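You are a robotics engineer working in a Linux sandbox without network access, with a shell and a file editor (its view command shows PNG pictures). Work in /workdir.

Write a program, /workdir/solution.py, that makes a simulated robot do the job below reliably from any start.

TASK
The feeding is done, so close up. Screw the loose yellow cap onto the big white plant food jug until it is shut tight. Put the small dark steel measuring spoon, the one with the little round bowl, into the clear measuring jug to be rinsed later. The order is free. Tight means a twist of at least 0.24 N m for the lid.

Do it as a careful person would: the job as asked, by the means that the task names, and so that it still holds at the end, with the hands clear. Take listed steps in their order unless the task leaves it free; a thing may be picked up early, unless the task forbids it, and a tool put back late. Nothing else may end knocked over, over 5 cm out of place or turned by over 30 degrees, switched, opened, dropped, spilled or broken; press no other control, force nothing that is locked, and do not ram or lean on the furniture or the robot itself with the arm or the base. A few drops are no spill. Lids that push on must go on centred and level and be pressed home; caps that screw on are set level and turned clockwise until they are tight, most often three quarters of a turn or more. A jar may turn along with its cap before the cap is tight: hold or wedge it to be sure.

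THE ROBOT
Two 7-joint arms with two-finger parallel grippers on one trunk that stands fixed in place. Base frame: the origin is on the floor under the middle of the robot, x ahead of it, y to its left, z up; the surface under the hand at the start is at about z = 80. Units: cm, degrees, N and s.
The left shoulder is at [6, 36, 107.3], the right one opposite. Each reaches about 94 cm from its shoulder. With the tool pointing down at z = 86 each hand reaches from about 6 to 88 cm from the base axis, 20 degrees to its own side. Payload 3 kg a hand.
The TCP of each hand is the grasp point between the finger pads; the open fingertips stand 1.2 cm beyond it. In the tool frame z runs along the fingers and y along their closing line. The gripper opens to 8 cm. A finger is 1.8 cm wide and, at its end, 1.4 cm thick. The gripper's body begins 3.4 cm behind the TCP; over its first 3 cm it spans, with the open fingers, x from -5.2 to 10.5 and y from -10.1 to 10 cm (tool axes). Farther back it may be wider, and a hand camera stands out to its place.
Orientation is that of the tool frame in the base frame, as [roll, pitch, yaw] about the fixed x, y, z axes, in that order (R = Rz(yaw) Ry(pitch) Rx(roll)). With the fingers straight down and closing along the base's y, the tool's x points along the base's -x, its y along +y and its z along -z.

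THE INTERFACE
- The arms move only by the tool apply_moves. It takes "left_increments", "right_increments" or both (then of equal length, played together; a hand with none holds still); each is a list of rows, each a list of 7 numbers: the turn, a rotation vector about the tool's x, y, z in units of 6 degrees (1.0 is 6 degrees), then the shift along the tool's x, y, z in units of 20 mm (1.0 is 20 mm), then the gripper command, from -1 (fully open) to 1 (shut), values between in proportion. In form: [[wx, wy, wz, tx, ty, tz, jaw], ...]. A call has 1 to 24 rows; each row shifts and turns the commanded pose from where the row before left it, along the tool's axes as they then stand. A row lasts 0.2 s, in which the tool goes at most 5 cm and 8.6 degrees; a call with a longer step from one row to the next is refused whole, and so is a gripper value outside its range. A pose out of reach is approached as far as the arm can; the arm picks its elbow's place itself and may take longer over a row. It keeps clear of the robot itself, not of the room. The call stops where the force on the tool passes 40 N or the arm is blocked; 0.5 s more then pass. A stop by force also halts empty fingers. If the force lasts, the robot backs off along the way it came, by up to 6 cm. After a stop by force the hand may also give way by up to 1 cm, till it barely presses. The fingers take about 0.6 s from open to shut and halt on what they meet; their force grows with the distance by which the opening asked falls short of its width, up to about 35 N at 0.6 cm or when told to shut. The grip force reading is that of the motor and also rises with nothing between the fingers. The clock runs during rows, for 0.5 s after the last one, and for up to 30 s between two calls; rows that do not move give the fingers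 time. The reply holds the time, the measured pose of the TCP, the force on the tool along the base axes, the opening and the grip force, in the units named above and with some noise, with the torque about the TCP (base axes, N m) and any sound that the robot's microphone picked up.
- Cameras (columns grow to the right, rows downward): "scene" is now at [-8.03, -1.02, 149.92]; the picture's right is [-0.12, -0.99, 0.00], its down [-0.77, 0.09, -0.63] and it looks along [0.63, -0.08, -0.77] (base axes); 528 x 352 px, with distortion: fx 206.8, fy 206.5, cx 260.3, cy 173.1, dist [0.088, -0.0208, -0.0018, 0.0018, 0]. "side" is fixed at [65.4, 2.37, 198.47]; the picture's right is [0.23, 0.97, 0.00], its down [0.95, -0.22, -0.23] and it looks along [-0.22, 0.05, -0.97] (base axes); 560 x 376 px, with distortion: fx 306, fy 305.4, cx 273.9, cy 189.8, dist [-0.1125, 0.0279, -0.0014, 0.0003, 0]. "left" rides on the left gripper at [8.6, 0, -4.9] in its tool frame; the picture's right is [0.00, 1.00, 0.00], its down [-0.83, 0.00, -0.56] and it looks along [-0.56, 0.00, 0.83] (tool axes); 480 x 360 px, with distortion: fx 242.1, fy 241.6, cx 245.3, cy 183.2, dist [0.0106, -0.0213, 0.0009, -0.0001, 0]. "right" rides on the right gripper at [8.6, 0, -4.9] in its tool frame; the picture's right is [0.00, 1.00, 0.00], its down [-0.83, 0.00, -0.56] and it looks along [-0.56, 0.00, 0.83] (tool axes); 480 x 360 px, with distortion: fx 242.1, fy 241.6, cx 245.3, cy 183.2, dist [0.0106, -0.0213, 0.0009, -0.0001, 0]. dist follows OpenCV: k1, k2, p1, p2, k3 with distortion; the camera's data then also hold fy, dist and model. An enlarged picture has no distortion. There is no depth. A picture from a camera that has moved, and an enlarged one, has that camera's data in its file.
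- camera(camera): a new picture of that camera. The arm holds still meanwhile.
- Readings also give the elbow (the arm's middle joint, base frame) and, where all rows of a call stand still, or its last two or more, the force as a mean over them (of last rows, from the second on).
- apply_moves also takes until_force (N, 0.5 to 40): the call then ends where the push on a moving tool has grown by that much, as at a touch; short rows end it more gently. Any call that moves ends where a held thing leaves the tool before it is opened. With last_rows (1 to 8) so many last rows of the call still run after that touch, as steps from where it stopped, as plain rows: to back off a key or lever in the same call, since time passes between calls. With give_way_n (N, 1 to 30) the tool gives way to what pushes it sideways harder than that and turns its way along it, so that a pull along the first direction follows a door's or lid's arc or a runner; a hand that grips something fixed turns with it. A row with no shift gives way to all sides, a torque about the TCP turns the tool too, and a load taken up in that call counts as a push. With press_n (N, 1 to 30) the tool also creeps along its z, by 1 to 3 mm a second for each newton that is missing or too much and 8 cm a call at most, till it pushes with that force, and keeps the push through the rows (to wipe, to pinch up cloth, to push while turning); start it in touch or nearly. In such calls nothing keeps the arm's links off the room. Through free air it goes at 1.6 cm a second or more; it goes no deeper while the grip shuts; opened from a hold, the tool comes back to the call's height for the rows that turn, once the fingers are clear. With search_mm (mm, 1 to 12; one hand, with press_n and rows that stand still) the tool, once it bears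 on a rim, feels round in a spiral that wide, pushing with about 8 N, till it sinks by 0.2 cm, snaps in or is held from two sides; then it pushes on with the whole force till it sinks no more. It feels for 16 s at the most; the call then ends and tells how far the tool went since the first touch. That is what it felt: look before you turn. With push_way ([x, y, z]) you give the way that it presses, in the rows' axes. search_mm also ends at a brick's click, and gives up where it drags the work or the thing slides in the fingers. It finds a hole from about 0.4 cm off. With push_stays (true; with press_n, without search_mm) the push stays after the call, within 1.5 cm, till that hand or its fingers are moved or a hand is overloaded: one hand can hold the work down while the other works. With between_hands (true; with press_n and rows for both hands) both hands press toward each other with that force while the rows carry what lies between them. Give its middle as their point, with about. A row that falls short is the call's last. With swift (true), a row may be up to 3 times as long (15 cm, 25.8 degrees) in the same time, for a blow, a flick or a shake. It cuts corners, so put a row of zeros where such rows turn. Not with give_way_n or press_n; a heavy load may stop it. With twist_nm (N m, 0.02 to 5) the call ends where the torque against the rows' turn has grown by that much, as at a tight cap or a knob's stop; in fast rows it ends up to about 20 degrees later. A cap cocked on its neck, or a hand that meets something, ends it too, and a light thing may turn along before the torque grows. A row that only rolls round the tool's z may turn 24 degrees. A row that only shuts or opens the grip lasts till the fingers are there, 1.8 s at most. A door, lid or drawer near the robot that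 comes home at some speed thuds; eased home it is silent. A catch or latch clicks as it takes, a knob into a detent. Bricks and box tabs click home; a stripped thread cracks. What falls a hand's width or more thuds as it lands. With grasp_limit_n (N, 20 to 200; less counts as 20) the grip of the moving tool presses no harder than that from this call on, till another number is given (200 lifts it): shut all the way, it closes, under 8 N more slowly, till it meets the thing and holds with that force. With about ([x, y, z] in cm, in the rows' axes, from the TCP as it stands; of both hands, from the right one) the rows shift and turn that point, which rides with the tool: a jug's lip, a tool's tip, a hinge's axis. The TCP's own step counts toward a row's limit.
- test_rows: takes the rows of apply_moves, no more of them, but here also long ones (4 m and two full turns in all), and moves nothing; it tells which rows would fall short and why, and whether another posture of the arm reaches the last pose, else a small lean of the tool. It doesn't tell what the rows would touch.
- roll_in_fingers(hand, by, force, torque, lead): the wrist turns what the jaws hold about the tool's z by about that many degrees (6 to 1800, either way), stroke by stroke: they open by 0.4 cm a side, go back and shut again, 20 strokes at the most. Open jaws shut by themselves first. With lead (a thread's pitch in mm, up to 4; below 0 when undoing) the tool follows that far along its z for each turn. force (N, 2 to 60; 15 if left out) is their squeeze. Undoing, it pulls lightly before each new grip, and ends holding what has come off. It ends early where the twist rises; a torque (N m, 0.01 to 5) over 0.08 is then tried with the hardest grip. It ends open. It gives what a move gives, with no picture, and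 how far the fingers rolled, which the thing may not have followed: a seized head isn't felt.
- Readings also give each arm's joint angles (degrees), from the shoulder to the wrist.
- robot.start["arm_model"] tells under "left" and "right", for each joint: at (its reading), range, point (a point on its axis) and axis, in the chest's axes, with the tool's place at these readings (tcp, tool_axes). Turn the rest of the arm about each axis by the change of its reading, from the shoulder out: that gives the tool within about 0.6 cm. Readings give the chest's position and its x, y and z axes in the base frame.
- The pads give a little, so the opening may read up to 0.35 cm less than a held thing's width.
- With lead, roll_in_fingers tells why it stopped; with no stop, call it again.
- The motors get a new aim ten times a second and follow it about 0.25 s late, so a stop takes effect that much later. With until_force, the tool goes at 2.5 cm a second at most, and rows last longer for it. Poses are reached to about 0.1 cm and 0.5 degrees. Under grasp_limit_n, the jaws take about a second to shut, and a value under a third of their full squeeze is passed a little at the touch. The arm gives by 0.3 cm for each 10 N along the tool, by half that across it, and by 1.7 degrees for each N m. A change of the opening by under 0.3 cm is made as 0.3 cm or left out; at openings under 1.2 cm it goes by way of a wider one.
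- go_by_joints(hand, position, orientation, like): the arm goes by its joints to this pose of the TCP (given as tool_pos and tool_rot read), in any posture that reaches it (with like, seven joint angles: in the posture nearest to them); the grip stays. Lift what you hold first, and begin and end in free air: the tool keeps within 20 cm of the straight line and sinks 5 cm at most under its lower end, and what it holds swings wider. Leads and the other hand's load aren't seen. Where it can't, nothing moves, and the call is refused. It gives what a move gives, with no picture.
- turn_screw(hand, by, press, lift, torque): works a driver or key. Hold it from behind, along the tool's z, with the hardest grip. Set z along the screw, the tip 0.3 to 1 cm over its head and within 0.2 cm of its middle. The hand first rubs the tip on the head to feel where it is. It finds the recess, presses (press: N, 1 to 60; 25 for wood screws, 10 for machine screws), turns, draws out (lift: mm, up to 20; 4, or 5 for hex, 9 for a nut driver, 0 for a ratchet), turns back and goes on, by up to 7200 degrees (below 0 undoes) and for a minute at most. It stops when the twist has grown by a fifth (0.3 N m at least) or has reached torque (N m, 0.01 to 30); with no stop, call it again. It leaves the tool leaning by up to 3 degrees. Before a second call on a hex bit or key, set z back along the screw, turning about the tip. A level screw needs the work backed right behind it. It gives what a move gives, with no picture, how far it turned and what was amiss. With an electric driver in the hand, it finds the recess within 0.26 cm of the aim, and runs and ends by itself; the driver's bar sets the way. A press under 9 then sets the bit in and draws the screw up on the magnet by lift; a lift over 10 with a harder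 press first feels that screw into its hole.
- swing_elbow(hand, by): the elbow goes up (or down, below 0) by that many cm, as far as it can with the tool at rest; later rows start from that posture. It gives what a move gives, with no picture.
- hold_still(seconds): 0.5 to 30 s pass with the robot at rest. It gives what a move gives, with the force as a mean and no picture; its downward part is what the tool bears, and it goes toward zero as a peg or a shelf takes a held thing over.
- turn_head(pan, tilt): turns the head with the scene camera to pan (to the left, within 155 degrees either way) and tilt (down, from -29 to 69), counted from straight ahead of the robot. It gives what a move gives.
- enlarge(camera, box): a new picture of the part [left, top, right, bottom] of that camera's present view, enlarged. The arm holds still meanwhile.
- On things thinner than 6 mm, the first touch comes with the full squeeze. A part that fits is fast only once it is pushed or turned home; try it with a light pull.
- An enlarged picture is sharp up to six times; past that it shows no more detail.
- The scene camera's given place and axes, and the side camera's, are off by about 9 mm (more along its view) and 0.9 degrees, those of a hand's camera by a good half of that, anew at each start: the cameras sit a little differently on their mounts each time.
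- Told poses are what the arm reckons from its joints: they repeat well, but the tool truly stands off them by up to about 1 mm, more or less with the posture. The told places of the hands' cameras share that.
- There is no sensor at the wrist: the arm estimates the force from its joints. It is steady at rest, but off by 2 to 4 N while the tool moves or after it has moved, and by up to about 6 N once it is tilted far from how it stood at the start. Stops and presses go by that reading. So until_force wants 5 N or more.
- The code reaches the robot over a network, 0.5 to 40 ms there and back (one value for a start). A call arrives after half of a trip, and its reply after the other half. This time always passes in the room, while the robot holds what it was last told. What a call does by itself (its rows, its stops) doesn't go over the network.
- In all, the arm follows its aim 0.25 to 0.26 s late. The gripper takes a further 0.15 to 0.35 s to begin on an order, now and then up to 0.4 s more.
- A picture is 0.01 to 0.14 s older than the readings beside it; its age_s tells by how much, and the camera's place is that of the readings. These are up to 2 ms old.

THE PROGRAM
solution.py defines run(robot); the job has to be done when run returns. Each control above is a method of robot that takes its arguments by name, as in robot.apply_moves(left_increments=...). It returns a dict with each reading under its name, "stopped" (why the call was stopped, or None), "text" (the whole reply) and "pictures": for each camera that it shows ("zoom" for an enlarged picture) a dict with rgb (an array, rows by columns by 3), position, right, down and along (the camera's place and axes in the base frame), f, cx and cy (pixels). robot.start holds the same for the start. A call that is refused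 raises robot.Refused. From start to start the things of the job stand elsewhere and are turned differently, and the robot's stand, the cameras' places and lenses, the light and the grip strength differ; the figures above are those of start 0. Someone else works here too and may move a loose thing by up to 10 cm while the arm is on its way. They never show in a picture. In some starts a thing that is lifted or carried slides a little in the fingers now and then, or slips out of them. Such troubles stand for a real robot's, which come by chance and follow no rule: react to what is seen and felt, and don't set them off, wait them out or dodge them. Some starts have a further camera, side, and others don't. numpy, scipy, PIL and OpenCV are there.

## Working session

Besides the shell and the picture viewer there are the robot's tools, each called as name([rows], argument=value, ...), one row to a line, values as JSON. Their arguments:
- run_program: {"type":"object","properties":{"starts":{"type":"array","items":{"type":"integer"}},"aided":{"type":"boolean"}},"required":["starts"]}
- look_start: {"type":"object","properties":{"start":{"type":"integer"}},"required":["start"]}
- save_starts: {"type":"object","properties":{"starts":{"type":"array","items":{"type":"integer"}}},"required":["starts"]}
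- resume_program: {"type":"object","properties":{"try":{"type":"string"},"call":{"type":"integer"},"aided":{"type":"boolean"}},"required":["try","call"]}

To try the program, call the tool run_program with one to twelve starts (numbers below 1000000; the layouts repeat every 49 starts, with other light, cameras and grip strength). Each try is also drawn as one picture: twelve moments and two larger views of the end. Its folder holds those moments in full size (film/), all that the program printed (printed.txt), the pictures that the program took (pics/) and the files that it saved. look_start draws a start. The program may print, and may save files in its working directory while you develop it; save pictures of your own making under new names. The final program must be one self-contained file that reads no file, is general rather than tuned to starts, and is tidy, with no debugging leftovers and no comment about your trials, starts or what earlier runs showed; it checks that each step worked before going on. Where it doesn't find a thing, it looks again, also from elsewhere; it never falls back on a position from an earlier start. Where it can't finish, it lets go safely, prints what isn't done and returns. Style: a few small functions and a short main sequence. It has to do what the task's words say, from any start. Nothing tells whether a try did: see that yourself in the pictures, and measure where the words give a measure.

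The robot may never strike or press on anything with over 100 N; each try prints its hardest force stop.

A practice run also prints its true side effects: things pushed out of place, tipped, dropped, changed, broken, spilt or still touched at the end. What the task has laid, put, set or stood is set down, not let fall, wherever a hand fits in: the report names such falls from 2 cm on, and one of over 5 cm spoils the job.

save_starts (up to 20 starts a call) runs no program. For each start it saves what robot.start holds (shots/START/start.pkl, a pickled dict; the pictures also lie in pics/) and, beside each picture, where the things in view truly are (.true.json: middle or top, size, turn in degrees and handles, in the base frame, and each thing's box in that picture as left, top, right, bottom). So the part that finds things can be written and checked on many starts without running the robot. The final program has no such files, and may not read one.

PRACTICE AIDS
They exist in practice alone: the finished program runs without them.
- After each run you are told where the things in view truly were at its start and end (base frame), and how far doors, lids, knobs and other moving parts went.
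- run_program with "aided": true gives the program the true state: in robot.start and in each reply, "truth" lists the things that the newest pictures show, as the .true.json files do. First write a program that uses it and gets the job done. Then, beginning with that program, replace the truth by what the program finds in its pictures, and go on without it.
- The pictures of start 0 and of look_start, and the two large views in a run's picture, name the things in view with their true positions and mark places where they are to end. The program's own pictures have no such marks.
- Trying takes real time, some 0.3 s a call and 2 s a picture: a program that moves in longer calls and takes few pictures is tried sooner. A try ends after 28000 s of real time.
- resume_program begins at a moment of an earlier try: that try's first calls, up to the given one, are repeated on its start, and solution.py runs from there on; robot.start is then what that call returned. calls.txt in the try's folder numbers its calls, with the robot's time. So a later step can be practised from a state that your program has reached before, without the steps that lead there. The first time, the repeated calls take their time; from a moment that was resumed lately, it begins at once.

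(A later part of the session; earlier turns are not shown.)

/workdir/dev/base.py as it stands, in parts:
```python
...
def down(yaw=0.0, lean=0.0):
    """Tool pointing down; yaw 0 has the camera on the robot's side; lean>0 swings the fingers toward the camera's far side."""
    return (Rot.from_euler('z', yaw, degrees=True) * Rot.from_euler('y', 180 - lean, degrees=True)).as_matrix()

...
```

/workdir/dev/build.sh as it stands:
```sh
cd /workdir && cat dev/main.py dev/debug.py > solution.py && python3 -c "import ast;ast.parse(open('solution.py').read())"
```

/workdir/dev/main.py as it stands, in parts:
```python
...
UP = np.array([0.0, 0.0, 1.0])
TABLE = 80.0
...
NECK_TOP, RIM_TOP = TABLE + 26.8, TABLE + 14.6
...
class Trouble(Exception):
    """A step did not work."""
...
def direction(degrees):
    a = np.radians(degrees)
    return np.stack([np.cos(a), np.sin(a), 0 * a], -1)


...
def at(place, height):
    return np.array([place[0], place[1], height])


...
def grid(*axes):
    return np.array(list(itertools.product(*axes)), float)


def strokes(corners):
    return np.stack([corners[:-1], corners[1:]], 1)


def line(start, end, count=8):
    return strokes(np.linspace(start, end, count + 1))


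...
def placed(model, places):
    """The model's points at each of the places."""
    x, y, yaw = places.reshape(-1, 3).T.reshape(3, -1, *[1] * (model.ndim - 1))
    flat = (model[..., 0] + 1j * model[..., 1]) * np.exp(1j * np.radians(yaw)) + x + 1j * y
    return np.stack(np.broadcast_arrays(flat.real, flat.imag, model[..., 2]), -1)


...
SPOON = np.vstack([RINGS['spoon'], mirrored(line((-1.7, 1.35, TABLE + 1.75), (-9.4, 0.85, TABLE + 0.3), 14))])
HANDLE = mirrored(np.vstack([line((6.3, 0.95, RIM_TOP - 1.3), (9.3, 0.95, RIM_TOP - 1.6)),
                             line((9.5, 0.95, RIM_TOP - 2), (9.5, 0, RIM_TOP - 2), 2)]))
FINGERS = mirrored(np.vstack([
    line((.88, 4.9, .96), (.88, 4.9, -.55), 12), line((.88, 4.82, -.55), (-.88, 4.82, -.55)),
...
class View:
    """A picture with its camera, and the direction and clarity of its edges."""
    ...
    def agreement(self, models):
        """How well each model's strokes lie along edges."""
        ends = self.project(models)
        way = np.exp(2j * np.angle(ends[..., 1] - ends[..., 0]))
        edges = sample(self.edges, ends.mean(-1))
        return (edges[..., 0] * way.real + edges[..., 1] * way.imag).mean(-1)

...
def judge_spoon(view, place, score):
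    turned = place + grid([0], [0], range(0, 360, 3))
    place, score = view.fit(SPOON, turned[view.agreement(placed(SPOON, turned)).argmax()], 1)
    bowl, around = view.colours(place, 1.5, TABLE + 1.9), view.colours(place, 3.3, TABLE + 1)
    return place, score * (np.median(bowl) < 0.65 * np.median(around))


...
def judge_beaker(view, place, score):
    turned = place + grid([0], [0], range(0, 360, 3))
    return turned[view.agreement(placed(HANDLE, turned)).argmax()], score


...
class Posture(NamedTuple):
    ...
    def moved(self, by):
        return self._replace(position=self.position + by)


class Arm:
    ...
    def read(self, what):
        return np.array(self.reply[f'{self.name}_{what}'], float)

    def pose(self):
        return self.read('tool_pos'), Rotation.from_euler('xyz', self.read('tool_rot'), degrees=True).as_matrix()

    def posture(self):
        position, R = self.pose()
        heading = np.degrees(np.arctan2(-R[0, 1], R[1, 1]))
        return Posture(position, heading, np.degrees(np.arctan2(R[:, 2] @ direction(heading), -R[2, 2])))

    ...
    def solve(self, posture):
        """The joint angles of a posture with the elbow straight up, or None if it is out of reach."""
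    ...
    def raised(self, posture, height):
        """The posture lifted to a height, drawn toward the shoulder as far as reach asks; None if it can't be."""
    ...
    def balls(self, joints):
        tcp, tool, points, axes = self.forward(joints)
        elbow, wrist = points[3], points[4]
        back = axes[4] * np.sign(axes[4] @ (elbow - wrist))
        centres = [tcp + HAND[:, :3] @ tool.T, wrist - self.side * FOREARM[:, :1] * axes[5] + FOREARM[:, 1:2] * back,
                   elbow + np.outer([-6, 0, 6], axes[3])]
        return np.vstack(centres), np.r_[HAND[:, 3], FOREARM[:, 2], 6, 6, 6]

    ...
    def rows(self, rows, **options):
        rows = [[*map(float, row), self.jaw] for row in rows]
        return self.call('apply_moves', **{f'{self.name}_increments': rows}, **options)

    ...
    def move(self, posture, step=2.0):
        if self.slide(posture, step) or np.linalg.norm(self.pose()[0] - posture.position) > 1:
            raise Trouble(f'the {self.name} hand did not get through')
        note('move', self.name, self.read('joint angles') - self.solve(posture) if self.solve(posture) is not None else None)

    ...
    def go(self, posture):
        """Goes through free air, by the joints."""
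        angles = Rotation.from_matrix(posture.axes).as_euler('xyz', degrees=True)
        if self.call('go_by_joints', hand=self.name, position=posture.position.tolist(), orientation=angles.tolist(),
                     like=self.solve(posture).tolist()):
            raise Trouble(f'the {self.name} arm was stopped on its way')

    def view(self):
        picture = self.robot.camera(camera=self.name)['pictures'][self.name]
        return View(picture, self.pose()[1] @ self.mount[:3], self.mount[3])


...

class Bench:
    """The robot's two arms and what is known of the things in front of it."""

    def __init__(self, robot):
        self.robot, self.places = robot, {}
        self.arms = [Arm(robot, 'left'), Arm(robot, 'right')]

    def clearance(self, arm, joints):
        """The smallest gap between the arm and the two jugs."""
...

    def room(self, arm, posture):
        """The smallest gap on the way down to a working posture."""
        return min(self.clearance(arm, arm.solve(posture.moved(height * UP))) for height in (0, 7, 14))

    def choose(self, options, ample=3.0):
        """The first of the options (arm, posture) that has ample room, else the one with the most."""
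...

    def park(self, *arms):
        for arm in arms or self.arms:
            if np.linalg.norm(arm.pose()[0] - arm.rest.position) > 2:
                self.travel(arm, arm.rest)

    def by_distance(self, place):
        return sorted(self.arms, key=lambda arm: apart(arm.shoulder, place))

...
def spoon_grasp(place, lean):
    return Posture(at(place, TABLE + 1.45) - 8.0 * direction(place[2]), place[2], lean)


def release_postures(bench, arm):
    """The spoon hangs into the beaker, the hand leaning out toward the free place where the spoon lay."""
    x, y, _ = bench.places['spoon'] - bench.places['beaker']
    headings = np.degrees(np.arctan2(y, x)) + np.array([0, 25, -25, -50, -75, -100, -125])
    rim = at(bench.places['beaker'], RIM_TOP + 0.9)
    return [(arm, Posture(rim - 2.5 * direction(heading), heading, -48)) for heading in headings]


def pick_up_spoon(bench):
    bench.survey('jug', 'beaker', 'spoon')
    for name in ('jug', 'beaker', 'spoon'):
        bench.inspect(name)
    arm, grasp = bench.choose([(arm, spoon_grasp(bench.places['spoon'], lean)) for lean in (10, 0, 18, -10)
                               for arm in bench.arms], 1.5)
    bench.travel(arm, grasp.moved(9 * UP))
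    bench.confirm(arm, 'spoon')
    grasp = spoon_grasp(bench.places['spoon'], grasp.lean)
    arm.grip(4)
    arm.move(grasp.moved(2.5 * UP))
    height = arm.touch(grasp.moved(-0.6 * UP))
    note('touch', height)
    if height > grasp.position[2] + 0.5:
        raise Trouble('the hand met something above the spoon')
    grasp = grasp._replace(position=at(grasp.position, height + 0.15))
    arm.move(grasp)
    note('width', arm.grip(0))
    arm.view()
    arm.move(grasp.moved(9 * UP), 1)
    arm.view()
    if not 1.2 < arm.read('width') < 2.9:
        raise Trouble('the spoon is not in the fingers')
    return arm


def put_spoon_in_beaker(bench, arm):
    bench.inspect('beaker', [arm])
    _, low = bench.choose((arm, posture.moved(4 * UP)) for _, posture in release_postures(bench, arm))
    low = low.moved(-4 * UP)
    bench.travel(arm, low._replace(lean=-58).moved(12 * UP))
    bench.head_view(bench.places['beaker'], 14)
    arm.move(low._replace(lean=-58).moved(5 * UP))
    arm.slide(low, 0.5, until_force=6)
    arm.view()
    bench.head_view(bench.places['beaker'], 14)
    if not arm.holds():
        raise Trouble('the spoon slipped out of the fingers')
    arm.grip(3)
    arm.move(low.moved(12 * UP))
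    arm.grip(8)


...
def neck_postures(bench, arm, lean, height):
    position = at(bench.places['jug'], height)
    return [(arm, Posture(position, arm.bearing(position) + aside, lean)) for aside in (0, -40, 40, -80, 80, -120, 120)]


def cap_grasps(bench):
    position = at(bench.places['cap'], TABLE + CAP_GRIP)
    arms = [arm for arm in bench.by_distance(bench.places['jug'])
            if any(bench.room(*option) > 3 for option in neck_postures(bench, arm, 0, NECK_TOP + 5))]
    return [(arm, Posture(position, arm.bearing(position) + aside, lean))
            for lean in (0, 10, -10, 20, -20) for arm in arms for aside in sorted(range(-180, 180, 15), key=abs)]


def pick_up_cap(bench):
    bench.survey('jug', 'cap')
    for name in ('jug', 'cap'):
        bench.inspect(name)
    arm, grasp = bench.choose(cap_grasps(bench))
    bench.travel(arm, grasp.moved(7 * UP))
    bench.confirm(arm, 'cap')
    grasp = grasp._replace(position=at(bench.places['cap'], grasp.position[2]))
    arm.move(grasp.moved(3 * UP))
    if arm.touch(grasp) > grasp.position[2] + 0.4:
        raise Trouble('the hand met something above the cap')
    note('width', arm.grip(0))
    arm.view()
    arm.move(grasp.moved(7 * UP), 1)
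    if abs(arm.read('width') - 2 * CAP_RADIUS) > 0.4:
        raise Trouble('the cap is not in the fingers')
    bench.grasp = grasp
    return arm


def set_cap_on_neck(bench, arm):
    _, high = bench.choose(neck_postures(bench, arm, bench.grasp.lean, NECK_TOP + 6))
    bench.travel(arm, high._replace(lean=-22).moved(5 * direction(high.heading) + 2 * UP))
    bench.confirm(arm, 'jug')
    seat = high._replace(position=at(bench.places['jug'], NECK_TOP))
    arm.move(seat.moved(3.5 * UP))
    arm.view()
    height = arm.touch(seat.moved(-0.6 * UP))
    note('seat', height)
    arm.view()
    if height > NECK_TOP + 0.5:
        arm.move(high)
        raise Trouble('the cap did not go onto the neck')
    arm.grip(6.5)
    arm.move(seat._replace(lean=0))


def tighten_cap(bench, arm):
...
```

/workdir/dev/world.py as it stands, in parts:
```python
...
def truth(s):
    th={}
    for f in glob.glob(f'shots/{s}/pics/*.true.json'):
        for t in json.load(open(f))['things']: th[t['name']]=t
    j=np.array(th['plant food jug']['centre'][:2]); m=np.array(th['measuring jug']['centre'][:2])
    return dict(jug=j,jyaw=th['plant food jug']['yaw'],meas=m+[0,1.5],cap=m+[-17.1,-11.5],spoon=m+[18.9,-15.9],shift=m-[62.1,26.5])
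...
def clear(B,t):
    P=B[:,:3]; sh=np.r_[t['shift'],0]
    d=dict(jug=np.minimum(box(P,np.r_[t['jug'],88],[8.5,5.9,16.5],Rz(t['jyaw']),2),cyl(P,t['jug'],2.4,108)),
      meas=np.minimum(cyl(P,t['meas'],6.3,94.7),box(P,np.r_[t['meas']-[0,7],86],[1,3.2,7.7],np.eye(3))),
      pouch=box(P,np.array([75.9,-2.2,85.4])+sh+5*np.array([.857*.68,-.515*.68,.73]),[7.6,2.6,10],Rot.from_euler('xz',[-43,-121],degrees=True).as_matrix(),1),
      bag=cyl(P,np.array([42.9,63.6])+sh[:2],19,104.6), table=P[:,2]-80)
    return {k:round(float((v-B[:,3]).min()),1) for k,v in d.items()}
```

```bash
cd /workdir && python3 - <<'E'
s=open('dev/main.py').read()
a=s.index("HANDLE = "); b=s.index("FINGERS = ")
s=s[:a]+'''HANDLE = (RIM_TOP - 1.6) * UP + [
    line((6.3, 1, 0), (9.2, 1, 0), 6), line((6.3, -1, 0), (9.2, -1, 0), 6),
    strokes(direction(np.linspace(-90, 90, 7)) * [0.6, 1, 0] + [9.3, 0, 0])]
'''+s[b:]
s=s.replace('''    return turned[view.agreement(placed(HANDLE, turned)).argmax()], score''','''    parts = view.agreement(placed(HANDLE, turned))
    return turned[(parts.min(1) + parts.mean(1)).argmax()], score''')
open('dev/main.py','w').write(s)
E
python3 - <<'E'
import sys,pickle; sys.path.insert(0,'/workdir/dev')
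import main; from main import *
print([int(judge_beaker(View(pic,sh,ro),at(p,0),0)[0][2]) for f,n,pic,sh,ro,p in pickle.load(open('/tmp/B.pkl','rb'))])
E
cat > dev/t17.py <<'E'
import sys,time,pickle,types; sys.path.insert(0,'dev')
import main; from main import *; import world
last=[None]
def note(*a): last[0]=a
main.note=note
d=pickle.load(open('shots/0/start.pkl','rb')); b=Bench(types.SimpleNamespace(start=d))
for s in range(49):
    t=world.truth(s); b.places={'jug':np.r_[t['jug'],t['jyaw']],'beaker':np.r_[t['meas'],270],'cap':np.r_[t['cap'],0],'spoon':np.r_[t['spoon']+4.1*direction(-25)[:2],-25]}
    out=f'{s}'; t0=time.time()
    for f,am in ((lambda b:[(arm, spoon_grasp(b.places['spoon'], lean)) for lean in (10, 0, 18, -10) for arm in b.arms],1.5),(cap_grasps,3)):
        try:
            a,p=b.choose(f(b),am); c,r=a.balls(a.solve(p)); w=world.clear(np.c_[c,r],t)
            out+=f' | {a.name} h{p.heading:.0f} l{p.lean} room {last[0][2]:.1f} pouch {w["pouch"]} bag {w["bag"]}'
        except Trouble: out+=' | NONE'
    print(out,round(time.time()-t0,1))
E
python3 dev/t17.py
```

```text
0 | left h-25 l10 room 2.1 pouch 0.5 bag 14.8 | right h218 l20 room 1.8 pouch 20.1 bag 18.4 0.9
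1 | left h-25 l10 room 2.2 pouch 0.5 bag 12.3 | right h50 l0 room 5.5 pouch 20.5 bag 22.0 0.0
2 | left h-25 l10 room 2.1 pouch 0.5 bag 11.7 | right h50 l0 room 5.5 pouch 20.5 bag 21.9 0.0
3 | left h-25 l10 room 2.1 pouch 0.5 bag 17.6 | left h28 l10 room 3.8 pouch 22.0 bag 18.4 0.3
4 | right h-25 l0 room 3.7 pouch 0.2 bag 28.1 | NONE 0.7
5 | left h-25 l10 room 2.1 pouch 0.5 bag 15.1 | left h-37 l0 room 3.6 pouch 25.5 bag 18.9 0.1
6 | left h-25 l10 room 2.1 pouch 0.5 bag 15.1 | right h189 l20 room 3.2 pouch 20.7 bag 18.9 0.6
7 | left h-25 l10 room 2.1 pouch 0.5 bag 17.6 | left h-62 l10 room 2.7 pouch 25.2 bag 19.3 0.9
8 | right h-25 l0 room 3.0 pouch 0.2 bag 27.3 | NONE 0.5
9 | left h-25 l10 room 2.2 pouch 0.5 bag 12.3 | right h50 l0 room 5.5 pouch 20.5 bag 22.0 0.0
10 | left h-25 l10 room 2.1 pouch 0.5 bag 15.1 | left h-52 l0 room 3.8 pouch 25.3 bag 18.9 0.1
11 | left h-25 l10 room 2.2 pouch 0.5 bag 8.3 | right h46 l0 room 3.0 pouch 20.6 bag 21.6 0.0
12 | left h-25 l10 room 2.1 pouch 0.5 bag 15.1 | right h54 l0 room 5.5 pouch 20.4 bag 22.3 0.0
13 | left h-25 l10 room 2.2 pouch 0.5 bag 12.3 | right h50 l0 room 5.5 pouch 20.5 bag 22.0 0.0
14 | left h-25 l10 room 2.1 pouch 0.5 bag 15.1 | left h-52 l0 room 3.0 pouch 25.3 bag 18.9 0.1
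15 | left h-25 l10 room 2.1 pouch 0.5 bag 14.8 | right h53 l0 room 3.9 pouch 20.5 bag 22.2 0.0
16 | left h-25 l10 room 2.1 pouch 0.5 bag 15.1 | right h54 l0 room 5.5 pouch 20.4 bag 22.3 0.0
17 | left h-25 l10 room 2.2 pouch 0.5 bag 12.3 | right h50 l0 room 5.5 pouch 20.5 bag 22.0 0.1
18 | left h-25 l10 room 1.8 pouch 0.5 bag 0.5 | left h-114 l20 room 2.5 pouch 20.7 bag 15.0 0.9
19 | left h-25 l10 room 2.1 pouch 0.5 bag 14.8 | right h53 l0 room 5.5 pouch 20.5 bag 22.2 0.0
20 | left h-25 l10 room 2.1 pouch 0.5 bag 17.6 | right h56 l0 room 5.5 pouch 20.4 bag 22.6 0.0
21 | left h-25 l10 room 2.2 pouch 0.5 bag 8.3 | left h-53 l0 room 3.7 pouch 25.2 bag 18.8 0.1
22 | left h-25 l10 room 2.1 pouch 0.5 bag 15.1 | right h174 l10 room 3.5 pouch 19.9 bag 19.5 0.2
23 | left h-25 l10 room 2.1 pouch 0.5 bag 17.6 | right h56 l0 room 4.3 pouch 20.4 bag 22.6 0.0
24 | left h-25 l10 room 2.2 pouch 0.5 bag 12.3 | right h50 l0 room 5.5 pouch 20.5 bag 22.0 0.0
25 | left h-25 l10 room 2.1 pouch 0.5 bag 15.1 | left h-37 l0 room 5.3 pouch 25.5 bag 18.9 0.1
26 | left h-25 l10 room 2.1 pouch 0.5 bag 15.1 | left h-67 l0 room 3.2 pouch 23.7 bag 18.9 0.1
27 | left h-25 l10 room 2.1 pouch 0.5 bag 15.1 | right h54 l0 room 5.5 pouch 20.4 bag 22.3 0.0
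28 | left h-25 l10 room 2.1 pouch 0.5 bag 15.1 | right h54 l0 room 4.5 pouch 20.4 bag 22.3 0.0
29 | left h-25 l10 room 2.2 pouch 0.5 bag 8.3 | left h-68 l10 room 2.6 pouch 24.4 bag 17.9 0.9
30 | left h-25 l10 room 2.1 pouch 0.5 bag 15.1 | right h54 l0 room 5.5 pouch 20.4 bag 22.3 0.0
31 | left h-25 l10 room 2.1 pouch 0.5 bag 15.1 | right h54 l0 room 5.5 pouch 20.4 bag 22.3 0.0
32 | left h-25 l10 room 2.2 pouch 0.5 bag 12.3 | right h50 l0 room 3.3 pouch 20.5 bag 22.0 0.0
33 | left h-25 l10 room 2.1 pouch 0.5 bag 15.1 | right h54 l0 room 5.5 pouch 20.4 bag 22.3 0.0
34 | left h-25 l10 room 2.1 pouch 0.5 bag 17.6 | left h-77 l0 room 3.2 pouch 22.7 bag 19.1 0.1
35 | left h-25 l10 room 2.2 pouch 0.5 bag 8.3 | left h-53 l0 room 4.1 pouch 25.2 bag 18.8 0.1
36 | left h-25 l10 room 2.1 pouch 0.5 bag 15.1 | right h144 l20 room 3.2 pouch 18.5 bag 22.9 0.6
37 | left h-25 l10 room 2.1 pouch 0.5 bag 11.7 | right h50 l0 room 5.5 pouch 20.5 bag 21.9 0.0
38 | left h-25 l10 room 2.1 pouch 0.5 bag 17.6 | right h56 l0 room 5.5 pouch 20.4 bag 22.6 0.0
39 | left h-25 l10 room 2.2 pouch 0.5 bag 12.3 | right h50 l0 room 3.6 pouch 20.5 bag 22.0 0.0
40 | left h-25 l0 room 2.0 pouch 0.2 bag 13.5 | right h-21 l10 room 3.1 pouch 26.9 bag 19.0 0.2
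41 | left h-25 l10 room 2.0 pouch 0.5 bag 9.3 | left h-47 l0 room 4.3 pouch 25.6 bag 17.8 0.1
42 | left h-25 l10 room 2.1 pouch 0.5 bag 7.5 | right h46 l0 room 5.5 pouch 20.6 bag 21.5 0.0
43 | left h-25 l10 room 2.1 pouch 0.5 bag 14.8 | right h53 l0 room 5.4 pouch 20.5 bag 22.2 0.0
44 | left h-25 l10 room 2.1 pouch 0.5 bag 15.1 | left h-37 l0 room 4.5 pouch 25.5 bag 18.9 0.1
45 | left h-25 l10 room 2.2 pouch 0.5 bag 12.3 | right h50 l0 room 5.5 pouch 20.5 bag 22.0 0.1
46 | right h-25 l0 room 1.1 pouch 0.2 bag 28.5 | left h-76 l20 room 2.4 pouch 24.0 bag 16.9 0.9
47 | left h-25 l10 room 2.1 pouch 0.5 bag 14.8 | right h53 l0 room 5.5 pouch 20.5 bag 22.2 0.0
48 | right h-25 l-10 room 1.8 pouch -0.5 bag 29.6 | right h-2 l20 room 3.7 pouch 26.3 bag 19.0 0.3Traceback (most recent call last):
  File "<stdin>", line 3, in <module>
  File "/workdir/dev/main.py", line 206, in judge_beaker
    parts = view.agreement(placed(HANDLE, turned))
  File "/workdir/dev/main.py", line 128, in agreement
    edges = sample(self.edges, ends.mean(-1))
  File "/workdir/dev/main.py", line 139, in sample
    return cv2.remap(image, np.float32(pixels.real), np.float32(pixels.imag), cv2.INTER_LINEAR)
           ~~~~~~~~~^^^^^^^^^^^^^^^^^^^^^^^^^^^^^^^^^^^^^^^^^^^^^^^^^^^^^^^^^^^^^^^^^^^^^^^^^^^
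cv2.error: OpenCV(4.12.0) /io/opencv/modules/imgproc/src/imgwarp.cpp:1821: error: (-215:Assertion failed) ((map1.type() == CV_32FC2 || map1.type() == CV_16SC2) && map2.empty()) || (map1.type() == CV_32FC1 && map2.type() == CV_32FC1) in function 'remap'
```

```bash
cd /workdir && python3 - <<'E'
s=open('dev/main.py').read()
def rep(a,b):
    global s
    assert s.count(a)==1,a
    s=s.replace(a,b)
rep('''    return cv2.remap(image, np.float32(pixels.real), np.float32(pixels.imag), cv2.INTER_LINEAR)''',
'''    flat = np.complex64(pixels.reshape(-1, pixels.shape[-1]))
    return cv2.remap(image, flat.real.copy(), flat.imag.copy(), cv2.INTER_LINEAR).reshape(*pixels.shape, -1)''')
a=s.index("    def room("); b=s.index("    def park(")
s=s[:a]+'''    def room(self, arm, low, high=None):
        """The smallest gap on the straight way from a posture to a higher one."""
        high = high or arm.raised(low, low.position[2] + 14)
        if high is None:
            return -np.inf
        return min(self.clearance(arm, arm.solve(low._replace(position=position)))
                   for position in np.linspace(low.position, high.position, 4))

    def route_room(self, arm, start, up, over, goal):
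        if up is None or over is None:
            return -np.inf
        crossing = min(self.clearance(arm, joints) for joints in np.linspace(arm.solve(up), arm.solve(over), 16))
        return min(crossing - 3, self.room(arm, goal, over), self.room(arm, start.moved(4 * UP), up) + 1)

    def travel(self, arm, goal):
        """Rises, crosses over by the joints as low as is safe, and comes down."""
        for other in self.arms:
            if other is not arm and goal is not arm.rest:
                self.park(other)
        start = arm.posture()
        routes = ((arm, start, arm.raised(start, height), arm.raised(goal, height), goal)
                  for height in TABLE + np.array([26, 32, 38, 44, 50]))
        _, _, up, over, _ = choose(routes, self.route_room, 1.5)
        if np.linalg.norm(up.position - start.position) > 0.5:
            arm.move(up, 3)
        arm.go(over)
        if np.linalg.norm(over.position - goal.position) > 0.5:
            arm.move(goal)

'''+s[b:]
rep('''class Bench:''','''def choose(options, room, ample):
    """The first of the options that has ample room, else the one with the most."""
    best, most = None, 0.2
    for option in options:
        gap = room(*option)
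        if gap > most + 0.15:
            best, most = option, gap
        if most > ample:
            break
    if len(option) == 2: note('choose', best and (best[0].name, best[1]), most)
    if best is None:
        raise Trouble('there is no room for the arm')
    return best


class Bench:''')
rep('''    arm, grasp = bench.choose([(arm, spoon_grasp(bench.places['spoon'], lean)) for lean in (10, 0, 18, -10)
                               for arm in bench.arms], 1.5)''','''    arm, grasp = choose(spoon_grasps(bench), bench.room, 1.5)''')
rep('''def pick_up_spoon(bench):''','''def spoon_grasps(bench):
    arms = [arm for arm in bench.by_distance(bench.places['spoon'])
            if any(bench.room(arm, posture.moved(4 * UP)) > 2 for _, posture in release_postures(bench, arm))]
    return [(arm, spoon_grasp(bench.places['spoon'], lean)) for lean in (10, 0, 18, -10) for arm in arms]


def pick_up_spoon(bench):''')
rep('''bench.choose((arm, posture.moved(4 * UP)) for _, posture in release_postures(bench, arm))''','''choose([(arm, posture.moved(4 * UP)) for _, posture in release_postures(bench, arm)], bench.room, 3)''')
rep("bench.choose(cap_grasps(bench))","choose(cap_grasps(bench), bench.room, 3)")
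rep("bench.choose(neck_postures(bench, arm, bench.grasp.lean, NECK_TOP + 6))","choose(neck_postures(bench, arm, bench.grasp.lean, NECK_TOP + 6), bench.room, 3)")
rep('''    note('seat', height)
    arm.view()
''','''    note('seat', height)
    arm.view()
    if height > NECK_TOP + 0.5:
        arm.rows(np.zeros((3, 6)), press_n=8, search_mm=6, push_way=(-UP @ arm.pose()[1]).tolist())
        note('search', [l for l in arm.reply['text'].splitlines() if not l.startswith(('left', 'right', 'chest', 'head', 'time'))])
        seat = seat._replace(position=at(arm.pose()[0], NECK_TOP))
        height = arm.pose()[0][2]
        arm.view()
''')
open('dev/main.py','w').write(s)
t=open('dev/t17.py').read()
t=t.replace("(lambda b:[(arm, spoon_grasp(b.places['spoon'], lean)) for lean in (10, 0, 18, -10) for arm in b.arms],1.5)","(spoon_grasps,1.5)").replace("b.choose(f(b),am)","choose(f(b),b.room,am)").replace("    print(out","    if s in (0,4,7,8,18,29,34,36,40,41,46,48): print(out")
open('dev/t17.py','w').write(t)
E
python3 dev/t17.py; python3 - <<'E'
import sys,pickle; sys.path.insert(0,'/workdir/dev')
import main; from main import *
print([int(judge_beaker(View(pic,sh,ro),at(p,0),0)[0][2]) for f,n,pic,sh,ro,p in pickle.load(open('/tmp/B.pkl','rb'))])
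E
```

```text
0 | left h-25 l10 room 2.1 pouch 0.5 bag 14.8 | right h218 l20 room 1.8 pouch 20.1 bag 18.4 1.6
4 | right h-25 l0 room 3.7 pouch 0.2 bag 28.1 | left h-54 l20 room 1.4 pouch 27.2 bag 12.4 1.7
7 | left h-25 l10 room 2.1 pouch 0.5 bag 17.6 | left h-62 l10 room 2.7 pouch 25.2 bag 19.3 1.6
8 | right h-25 l0 room 3.0 pouch 0.2 bag 27.3 | NONE 1.2
18 | left h-25 l10 room 1.8 pouch 0.5 bag 0.5 | left h-114 l20 room 2.5 pouch 20.7 bag 15.0 1.6
29 | left h-25 l10 room 2.2 pouch 0.5 bag 8.3 | left h-68 l10 room 2.6 pouch 24.4 bag 17.9 1.5
34 | left h-25 l10 room 2.1 pouch 0.5 bag 17.6 | left h-77 l0 room 3.2 pouch 22.7 bag 19.1 0.2
36 | left h-25 l10 room 2.1 pouch 0.5 bag 15.1 | right h144 l20 room 3.2 pouch 18.5 bag 22.9 1.0
40 | left h-25 l0 room 2.0 pouch 0.2 bag 13.5 | right h-21 l10 room 3.1 pouch 26.9 bag 19.0 0.4
41 | right h-25 l10 room 1.5 pouch 0.5 bag 28.1 | left h-47 l0 room 4.3 pouch 25.6 bag 17.8 0.2
46 | right h-25 l0 room 1.1 pouch 0.2 bag 28.5 | left h-76 l20 room 2.4 pouch 24.0 bag 16.9 1.7
48 | right h-25 l-10 room 1.8 pouch -0.5 bag 29.6 | right h-2 l20 room 3.7 pouch 26.3 bag 19.0 0.8
[270, 270, 270, 150, 30, 267, 273, 267, 33, 150, 270, 27, 270, 33, 33, 273, 267, 273, 273, 273, 273, 270, 267, 33, 273, 30, 33, 273, 171, 267, 267, 270, 273, 270]
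```

```bash
cd /workdir && python3 - <<'E'
s=open('dev/main.py').read()
def rep(a,b):
    global s
    assert s.count(a)==1,a
    s=s.replace(a,b)
a=s.index("HANDLE = "); b=s.index("FINGERS = ")
s=s[:a]+'''HANDLE = (RIM_TOP - 1.6) * UP + [line((6.3, 1, 0), (9.2, 1, 0)), line((6.3, -1, 0), (9.2, -1, 0)),
                                 strokes(direction(np.linspace(-50, 50, 9)) * 1.2 + [8.7, 0, 0])]
'''+s[b:]
rep("grid([0], [0], range(0, 360, 3))\n    parts","grid([0], [0], range(0, 360, 2))\n    parts")
open('dev/main.py','w').write(s)
E
python3 - <<'E'
import sys,pickle; sys.path.insert(0,'/workdir/dev')
import main; from main import *
print([int(judge_beaker(View(pic,sh,ro),at(p,0),0)[0][2]) for f,n,pic,sh,ro,p in pickle.load(open('/tmp/B.pkl','rb'))])
E
sh dev/build.sh
```

```text
[268, 270, 270, 272, 272, 272, 274, 272, 272, 272, 272, 26, 272, 272, 272, 272, 268, 272, 272, 274, 270, 272, 272, 272, 272, 272, 272, 272, 272, 272, 272, 268, 272, 274]
```

run_program(starts=[49,52,53,55,56,58,59,60,61,62,63,64], aided=true)

```text
start 49: the program ran to its end; ended at 27 s after 21 calls; force stops 0; side effects: none; picture: runs/017_start49/film.png
truly, at the start (base frame, cm): plant food jug middle [34.2, 1.6, 93.4], turned -97.0 degrees; measuring spoon middle [81.0, 10.6, 80.4], turned -25.0 degrees; measuring jug middle [62.1, 26.5, 87.3], turned -90.0 degrees; grow bag rim middle [42.9, 63.6, 99.3]
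truly, at the end (base frame, cm): plant food jug middle [34.2, 1.6, 93.4], turned -97.0 degrees; measuring spoon middle [81.0, 10.6, 80.4], turned -25.0 degrees; measuring jug middle [62.1, 26.5, 87.3], turned -90.0 degrees; dry leaf middle [72.6, 43.9, 80.2], turned -48.0 degrees
rinse_spoon: there is no room for the arm
rinse_spoon: there is no room for the arm
rinse_spoon: there is no room for the arm
close_jug: there is no room for the arm
close_jug: there is no room for the arm
close_jug: there is no room for the arm
Traceback (most recent call last):
  File "solution.py", line 757, in run
    _run(_Spy(robot))
    ~~~~^^^^^^^^^^^^^
  File "solution.py", line 686, in run
    bench.park()
    ~~~~~~~~~~^^
  File "solution.py", line 450, in park
    self.travel(arm, arm.rest)
    ~~~~~~~~~~~^^^^^^^^^^^^^^^
  File "solution.py", line 440, in travel
    _, _, up, over, _ = choose(routes, self.route_room, 1.5)
                        ~~~~~~^^^^^^^^^^^^^^^^^^^^^^^^^^^^^^
  File "solution.py", line 393, in choose
    raise Trouble('there is no room for the arm')
<run_path>.Trouble: there is no room for the arm

start 52: the program ran to its end; ended at 31 s after 24 calls; force stops 0; side effects: none; picture: runs/017_start52/film.png
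truly, at the start (base frame, cm): plant food jug middle [27.0, -0.5, 93.4], turned 169.0 degrees; measuring spoon middle [76.0, 10.6, 80.4], turned -25.0 degrees; measuring jug middle [57.1, 26.5, 87.3], turned -90.0 degrees; pouch top middle [76.9, -5.7, 92.7]; sack top middle [95.4, -19.5, 113.2]
truly, at the end (base frame, cm): plant food jug middle [27.0, -0.5, 93.4], turned 169.0 degrees; measuring spoon middle [76.0, 10.6, 80.4], turned -25.0 degrees; measuring jug middle [57.1, 26.5, 87.3], turned -90.0 degrees; pouch top middle [76.9, -5.7, 92.7]; mycorrhizae pouch middle [70.9, -2.2, 85.4], turned -121.0 degrees; sack top middle [95.4, -19.5, 113.2]
rinse_spoon: there is no room for the arm
rinse_spoon: there is no room for the arm
rinse_spoon: there is no room for the arm
close_jug: there is no room for the arm
close_jug: there is no room for the arm
close_jug: there is no room for the arm
Traceback (most recent call last):
  File "solution.py", line 757, in run
    _run(_Spy(robot))
    ~~~~^^^^^^^^^^^^^
  File "solution.py", line 686, in run
    bench.park()
    ~~~~~~~~~~^^
  File "solution.py", line 450, in park
    self.travel(arm, arm.rest)
    ~~~~~~~~~~~^^^^^^^^^^^^^^^
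  File "solution.py", line 440, in travel
    _, _, up, over, _ = choose(routes, self.route_room, 1.5)
                        ~~~~~~^^^^^^^^^^^^^^^^^^^^^^^^^^^^^^
  File "solution.py", line 393, in choose
    raise Trouble('there is no room for the arm')
<run_path>.Trouble: there is no room for the arm

start 53: the program ran to its end; ended at 29 s after 22 calls; force stops 0; side effects: none; picture: runs/017_start53/film.png
truly, at the start (base frame, cm): plant food jug middle [46.6, -20.9, 93.4], turned -10.0 degrees; measuring spoon middle [76.0, -14.4, 80.4], turned -25.0 degrees; measuring jug middle [57.1, 1.5, 87.3], turned -90.0 degrees
truly, at the end (base frame, cm): plant food jug middle [46.6, -20.9, 93.4], turned -10.0 degrees; measuring spoon middle [76.0, -14.4, 80.4], turned -25.0 degrees; measuring jug middle [57.1, 1.5, 87.3], turned -90.0 degrees; dry leaf middle [67.6, 18.9, 80.2], turned -48.0 degrees; lid middle [40.0, -10.0, 81.1], turned -90.0 degrees
rinse_spoon: there is no room for the arm
rinse_spoon: there is no room for the arm
rinse_spoon: there is no room for the arm
close_jug: there is no room for the arm
close_jug: there is no room for the arm
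close_jug: there is no room for the arm
Traceback (most recent call last):
  File "solution.py", line 757, in run
    _run(_Spy(robot))
    ~~~~^^^^^^^^^^^^^
  File "solution.py", line 686, in run
    bench.park()
    ~~~~~~~~~~^^
  File "solution.py", line 450, in park
    self.travel(arm, arm.rest)
    ~~~~~~~~~~~^^^^^^^^^^^^^^^
  File "solution.py", line 440, in travel
    _, _, up, over, _ = choose(routes, self.route_room, 1.5)
                        ~~~~~~^^^^^^^^^^^^^^^^^^^^^^^^^^^^^^
  File "solution.py", line 393, in choose
    raise Trouble('there is no room for the arm')
<run_path>.Trouble: there is no room for the arm

start 55: the program ran to its end; ended at 128 s after 77 calls; force stops 0; side effects: none; picture: runs/017_start55/film.png
truly, at the start (base frame, cm): plant food jug middle [30.5, -6.3, 93.4], turned -68.0 degrees; measuring spoon middle [76.0, 5.6, 80.4], turned -25.0 degrees; measuring jug middle [57.1, 21.5, 87.3], turned -90.0 degrees
truly, at the end (base frame, cm): plant food jug middle [30.4, -6.3, 93.4], turned -74.0 degrees; measuring spoon middle [56.1, 24.2, 85.1], turned -44.0 degrees; measuring jug middle [57.1, 21.5, 87.3], turned -90.0 degrees; grow bag rim middle [37.9, 58.6, 99.3]

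start 56: the program ran to its end; ended at 122 s after 74 calls; force stops 0; side effects: none; picture: runs/017_start56/film.png
truly, at the start (base frame, cm): plant food jug middle [43.2, 0.3, 93.4], turned -27.0 degrees; measuring spoon middle [76.0, 10.6, 80.4], turned -25.0 degrees; measuring jug middle [57.1, 26.5, 87.3], turned -90.0 degrees
truly, at the end (base frame, cm): plant food jug middle [43.2, 0.3, 93.4], turned -34.0 degrees; measuring spoon middle [55.9, 29.2, 85.2], turned -47.0 degrees; measuring jug middle [57.1, 26.5, 87.3], turned -90.0 degrees; grow bag rim middle [37.9, 63.6, 99.3]

start 58: the program ran to its end; ended at 129 s after 79 calls; force stops 0; side effects: none; picture: runs/017_start58/film.png
truly, at the start (base frame, cm): plant food jug middle [37.7, -34.3, 93.4], turned 168.0 degrees; measuring spoon middle [76.0, 0.6, 80.4], turned -25.0 degrees; measuring jug middle [57.1, 16.5, 87.3], turned -90.0 degrees
truly, at the end (base frame, cm): plant food jug middle [37.6, -34.3, 93.4], turned 167.0 degrees; measuring spoon middle [56.2, 19.3, 85.0], turned -41.0 degrees; measuring jug middle [57.1, 16.6, 87.3], turned -90.0 degrees; lid middle [37.6, -34.3, 106.0], turned -48.0 degrees; grow bag rim middle [37.9, 53.6, 99.3]

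start 59: the program ran to its end; ended at 85 s after 66 calls; force stops 0; side effects: none; picture: runs/017_start59/film.png
truly, at the start (base frame, cm): plant food jug middle [42.1, -8.8, 93.4], turned 151.0 degrees; measuring spoon middle [76.0, 5.6, 80.4], turned -25.0 degrees; measuring jug middle [57.1, 21.5, 87.3], turned -90.0 degrees
truly, at the end (base frame, cm): plant food jug middle [42.1, -8.8, 93.4], turned 151.0 degrees; measuring spoon middle [56.1, 24.2, 85.1], turned -43.0 degrees; measuring jug middle [57.1, 21.6, 87.3], turned -90.0 degrees; pouch top middle [76.9, -10.8, 92.7]; lid middle [33.5, 5.6, 81.1], turned -31.0 degrees; mycorrhizae pouch middle [70.9, -7.2, 85.4], turned -121.0 degrees
close_jug: the left hand did not get through
Traceback (most recent call last):
  File "solution.py", line 757, in run
    _run(_Spy(robot))
    ~~~~^^^^^^^^^^^^^
  File "solution.py", line 685, in run
    attempt(bench, close_jug)
    ~~~~~~~^^^^^^^^^^^^^^^^^^
  File "solution.py", line 673, in attempt
    return step(bench)
  File "solution.py", line 666, in close_jug
    set_cap_on_neck(bench, arm)
    ~~~~~~~~~~~~~~~^^^^^^^^^^^^
  File "solution.py", line 630, in set_cap_on_neck
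    _, high = choose(neck_postures(bench, arm, bench.grasp.lean, NECK_TOP + 6), bench.room, 3)
                                               ^^^^^^^^^^^
AttributeError: 'Bench' object has no attribute 'grasp'

start 60: the program ran to its end; ended at 28 s after 22 calls; force stops 0; side effects: none; picture: runs/017_start60/film.png
truly, at the start (base frame, cm): plant food jug middle [36.4, -15.8, 93.4], turned 156.0 degrees; measuring spoon middle [81.0, 0.6, 80.4], turned -25.0 degrees; measuring jug middle [62.1, 16.5, 87.3], turned -90.0 degrees; grow bag rim middle [42.9, 53.6, 99.3]
truly, at the end (base frame, cm): plant food jug middle [36.4, -15.8, 93.4], turned 156.0 degrees; measuring spoon middle [81.0, 0.6, 80.4], turned -25.0 degrees; measuring jug middle [62.1, 16.5, 87.3], turned -90.0 degrees; lid middle [45.0, 5.0, 81.1], turned -90.0 degrees; dry leaf middle [72.6, 33.9, 80.2], turned -48.0 degrees
rinse_spoon: there is no room for the arm
rinse_spoon: there is no room for the arm
rinse_spoon: there is no room for the arm
close_jug: there is no room for the arm
close_jug: there is no room for the arm
close_jug: there is no room for the arm
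Traceback (most recent call last):
  File "solution.py", line 757, in run
    _run(_Spy(robot))
    ~~~~^^^^^^^^^^^^^
  File "solution.py", line 686, in run
    bench.park()
    ~~~~~~~~~~^^
  File "solution.py", line 450, in park
    self.travel(arm, arm.rest)
    ~~~~~~~~~~~^^^^^^^^^^^^^^^
  File "solution.py", line 440, in travel
    _, _, up, over, _ = choose(routes, self.route_room, 1.5)
                        ~~~~~~^^^^^^^^^^^^^^^^^^^^^^^^^^^^^^
  File "solution.py", line 393, in choose
    raise Trouble('there is no room for the arm')
<run_path>.Trouble: there is no room for the arm

start 61: the program ran to its end; ended at 31 s after 24 calls; force stops 0; side effects: none; picture: runs/017_start61/film.png
truly, at the start (base frame, cm): plant food jug middle [34.6, -24.9, 93.4], turned -70.0 degrees; measuring spoon middle [76.0, 5.6, 80.4], turned -25.0 degrees; measuring jug middle [57.1, 21.5, 87.3], turned -90.0 degrees; pouch top middle [76.9, -10.7, 92.7]
truly, at the end (base frame, cm): plant food jug middle [34.6, -24.9, 93.4], turned -70.0 degrees; measuring spoon middle [76.0, 5.6, 80.4], turned -25.0 degrees; measuring jug middle [57.1, 21.5, 87.3], turned -90.0 degrees; pouch top middle [76.9, -10.7, 92.7]; mycorrhizae pouch middle [70.9, -7.2, 85.4], turned -121.0 degrees; sack top middle [95.4, -24.5, 113.2]
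rinse_spoon: there is no room for the arm
rinse_spoon: there is no room for the arm
rinse_spoon: there is no room for the arm
close_jug: there is no room for the arm
close_jug: there is no room for the arm
close_jug: there is no room for the arm
Traceback (most recent call last):
  File "solution.py", line 757, in run
    _run(_Spy(robot))
    ~~~~^^^^^^^^^^^^^
  File "solution.py", line 686, in run
    bench.park()
    ~~~~~~~~~~^^
  File "solution.py", line 450, in park
    self.travel(arm, arm.rest)
    ~~~~~~~~~~~^^^^^^^^^^^^^^^
  File "solution.py", line 440, in travel
    _, _, up, over, _ = choose(routes, self.route_room, 1.5)
                        ~~~~~~^^^^^^^^^^^^^^^^^^^^^^^^^^^^^^
  File "solution.py", line 393, in choose
    raise Trouble('there is no room for the arm')
<run_path>.Trouble: there is no room for the arm

start 62: the program ran to its end; ended at 31 s after 25 calls; force stops 0; side effects: none; picture: runs/017_start62/film.png
truly, at the start (base frame, cm): plant food jug middle [38.3, -29.1, 93.4], turned -127.0 degrees; measuring spoon middle [76.0, 0.6, 80.4], turned -25.0 degrees; measuring jug middle [57.1, 16.5, 87.3], turned -90.0 degrees
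truly, at the end (base frame, cm): plant food jug middle [38.3, -29.1, 93.4], turned -127.0 degrees; measuring spoon middle [76.0, 0.6, 80.4], turned -25.0 degrees; measuring jug middle [57.1, 16.5, 87.3], turned -90.0 degrees; pouch top middle [76.9, -15.7, 92.7]; mycorrhizae pouch middle [70.9, -12.2, 85.4], turned -121.0 degrees; grow bag rim middle [37.9, 53.6, 99.3]; sack top middle [95.4, -29.5, 113.2]; worm castings sack middle [89.3, -27.1, 90.5], turned -125.0 degrees
rinse_spoon: there is no room for the arm
rinse_spoon: there is no room for the arm
rinse_spoon: there is no room for the arm
close_jug: there is no room for the arm
close_jug: there is no room for the arm
close_jug: there is no room for the arm
Traceback (most recent call last):
  File "solution.py", line 757, in run
    _run(_Spy(robot))
    ~~~~^^^^^^^^^^^^^
  File "solution.py", line 686, in run
    bench.park()
    ~~~~~~~~~~^^
  File "solution.py", line 450, in park
    self.travel(arm, arm.rest)
    ~~~~~~~~~~~^^^^^^^^^^^^^^^
  File "solution.py", line 440, in travel
    _, _, up, over, _ = choose(routes, self.route_room, 1.5)
                        ~~~~~~^^^^^^^^^^^^^^^^^^^^^^^^^^^^^^
  File "solution.py", line 393, in choose
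    raise Trouble('there is no room for the arm')
<run_path>.Trouble: there is no room for the arm

start 63: the program ran to its end; ended at 116 s after 74 calls; force stops 0; side effects: none; picture: runs/017_start63/film.png
truly, at the start (base frame, cm): plant food jug middle [36.2, -9.3, 93.4], turned 111.0 degrees; measuring spoon middle [76.0, 5.6, 80.4], turned -25.0 degrees; measuring jug middle [57.1, 21.5, 87.3], turned -90.0 degrees; grow bag rim middle [37.9, 58.6, 99.3]
truly, at the end (base frame, cm): plant food jug middle [36.2, -9.2, 93.4], turned 108.0 degrees; measuring spoon middle [56.0, 24.2, 85.1], turned -45.0 degrees; measuring jug middle [57.1, 21.6, 87.3], turned -90.0 degrees; grow bag rim middle [37.9, 58.6, 99.3]

start 64: the program ran to its end; ended at 167 s after 96 calls; force stops 0; side effects: none; picture: runs/017_start64/film.png
truly, at the start (base frame, cm): plant food jug middle [51.9, -6.0, 93.4], turned 64.0 degrees; measuring spoon middle [81.0, 10.6, 80.4], turned -25.0 degrees; measuring jug middle [62.1, 26.5, 87.3], turned -90.0 degrees
truly, at the end (base frame, cm): plant food jug middle [51.9, -6.0, 93.4], turned 61.0 degrees; measuring spoon middle [80.1, 11.0, 80.4], turned -24.0 degrees; measuring jug middle [62.1, 26.5, 87.3], turned -90.0 degrees; grow bag rim middle [42.9, 63.6, 99.3]
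rinse_spoon: the left hand did not get through
rinse_spoon: the spoon is not where it was
rinse_spoon: the left hand did not get through
```

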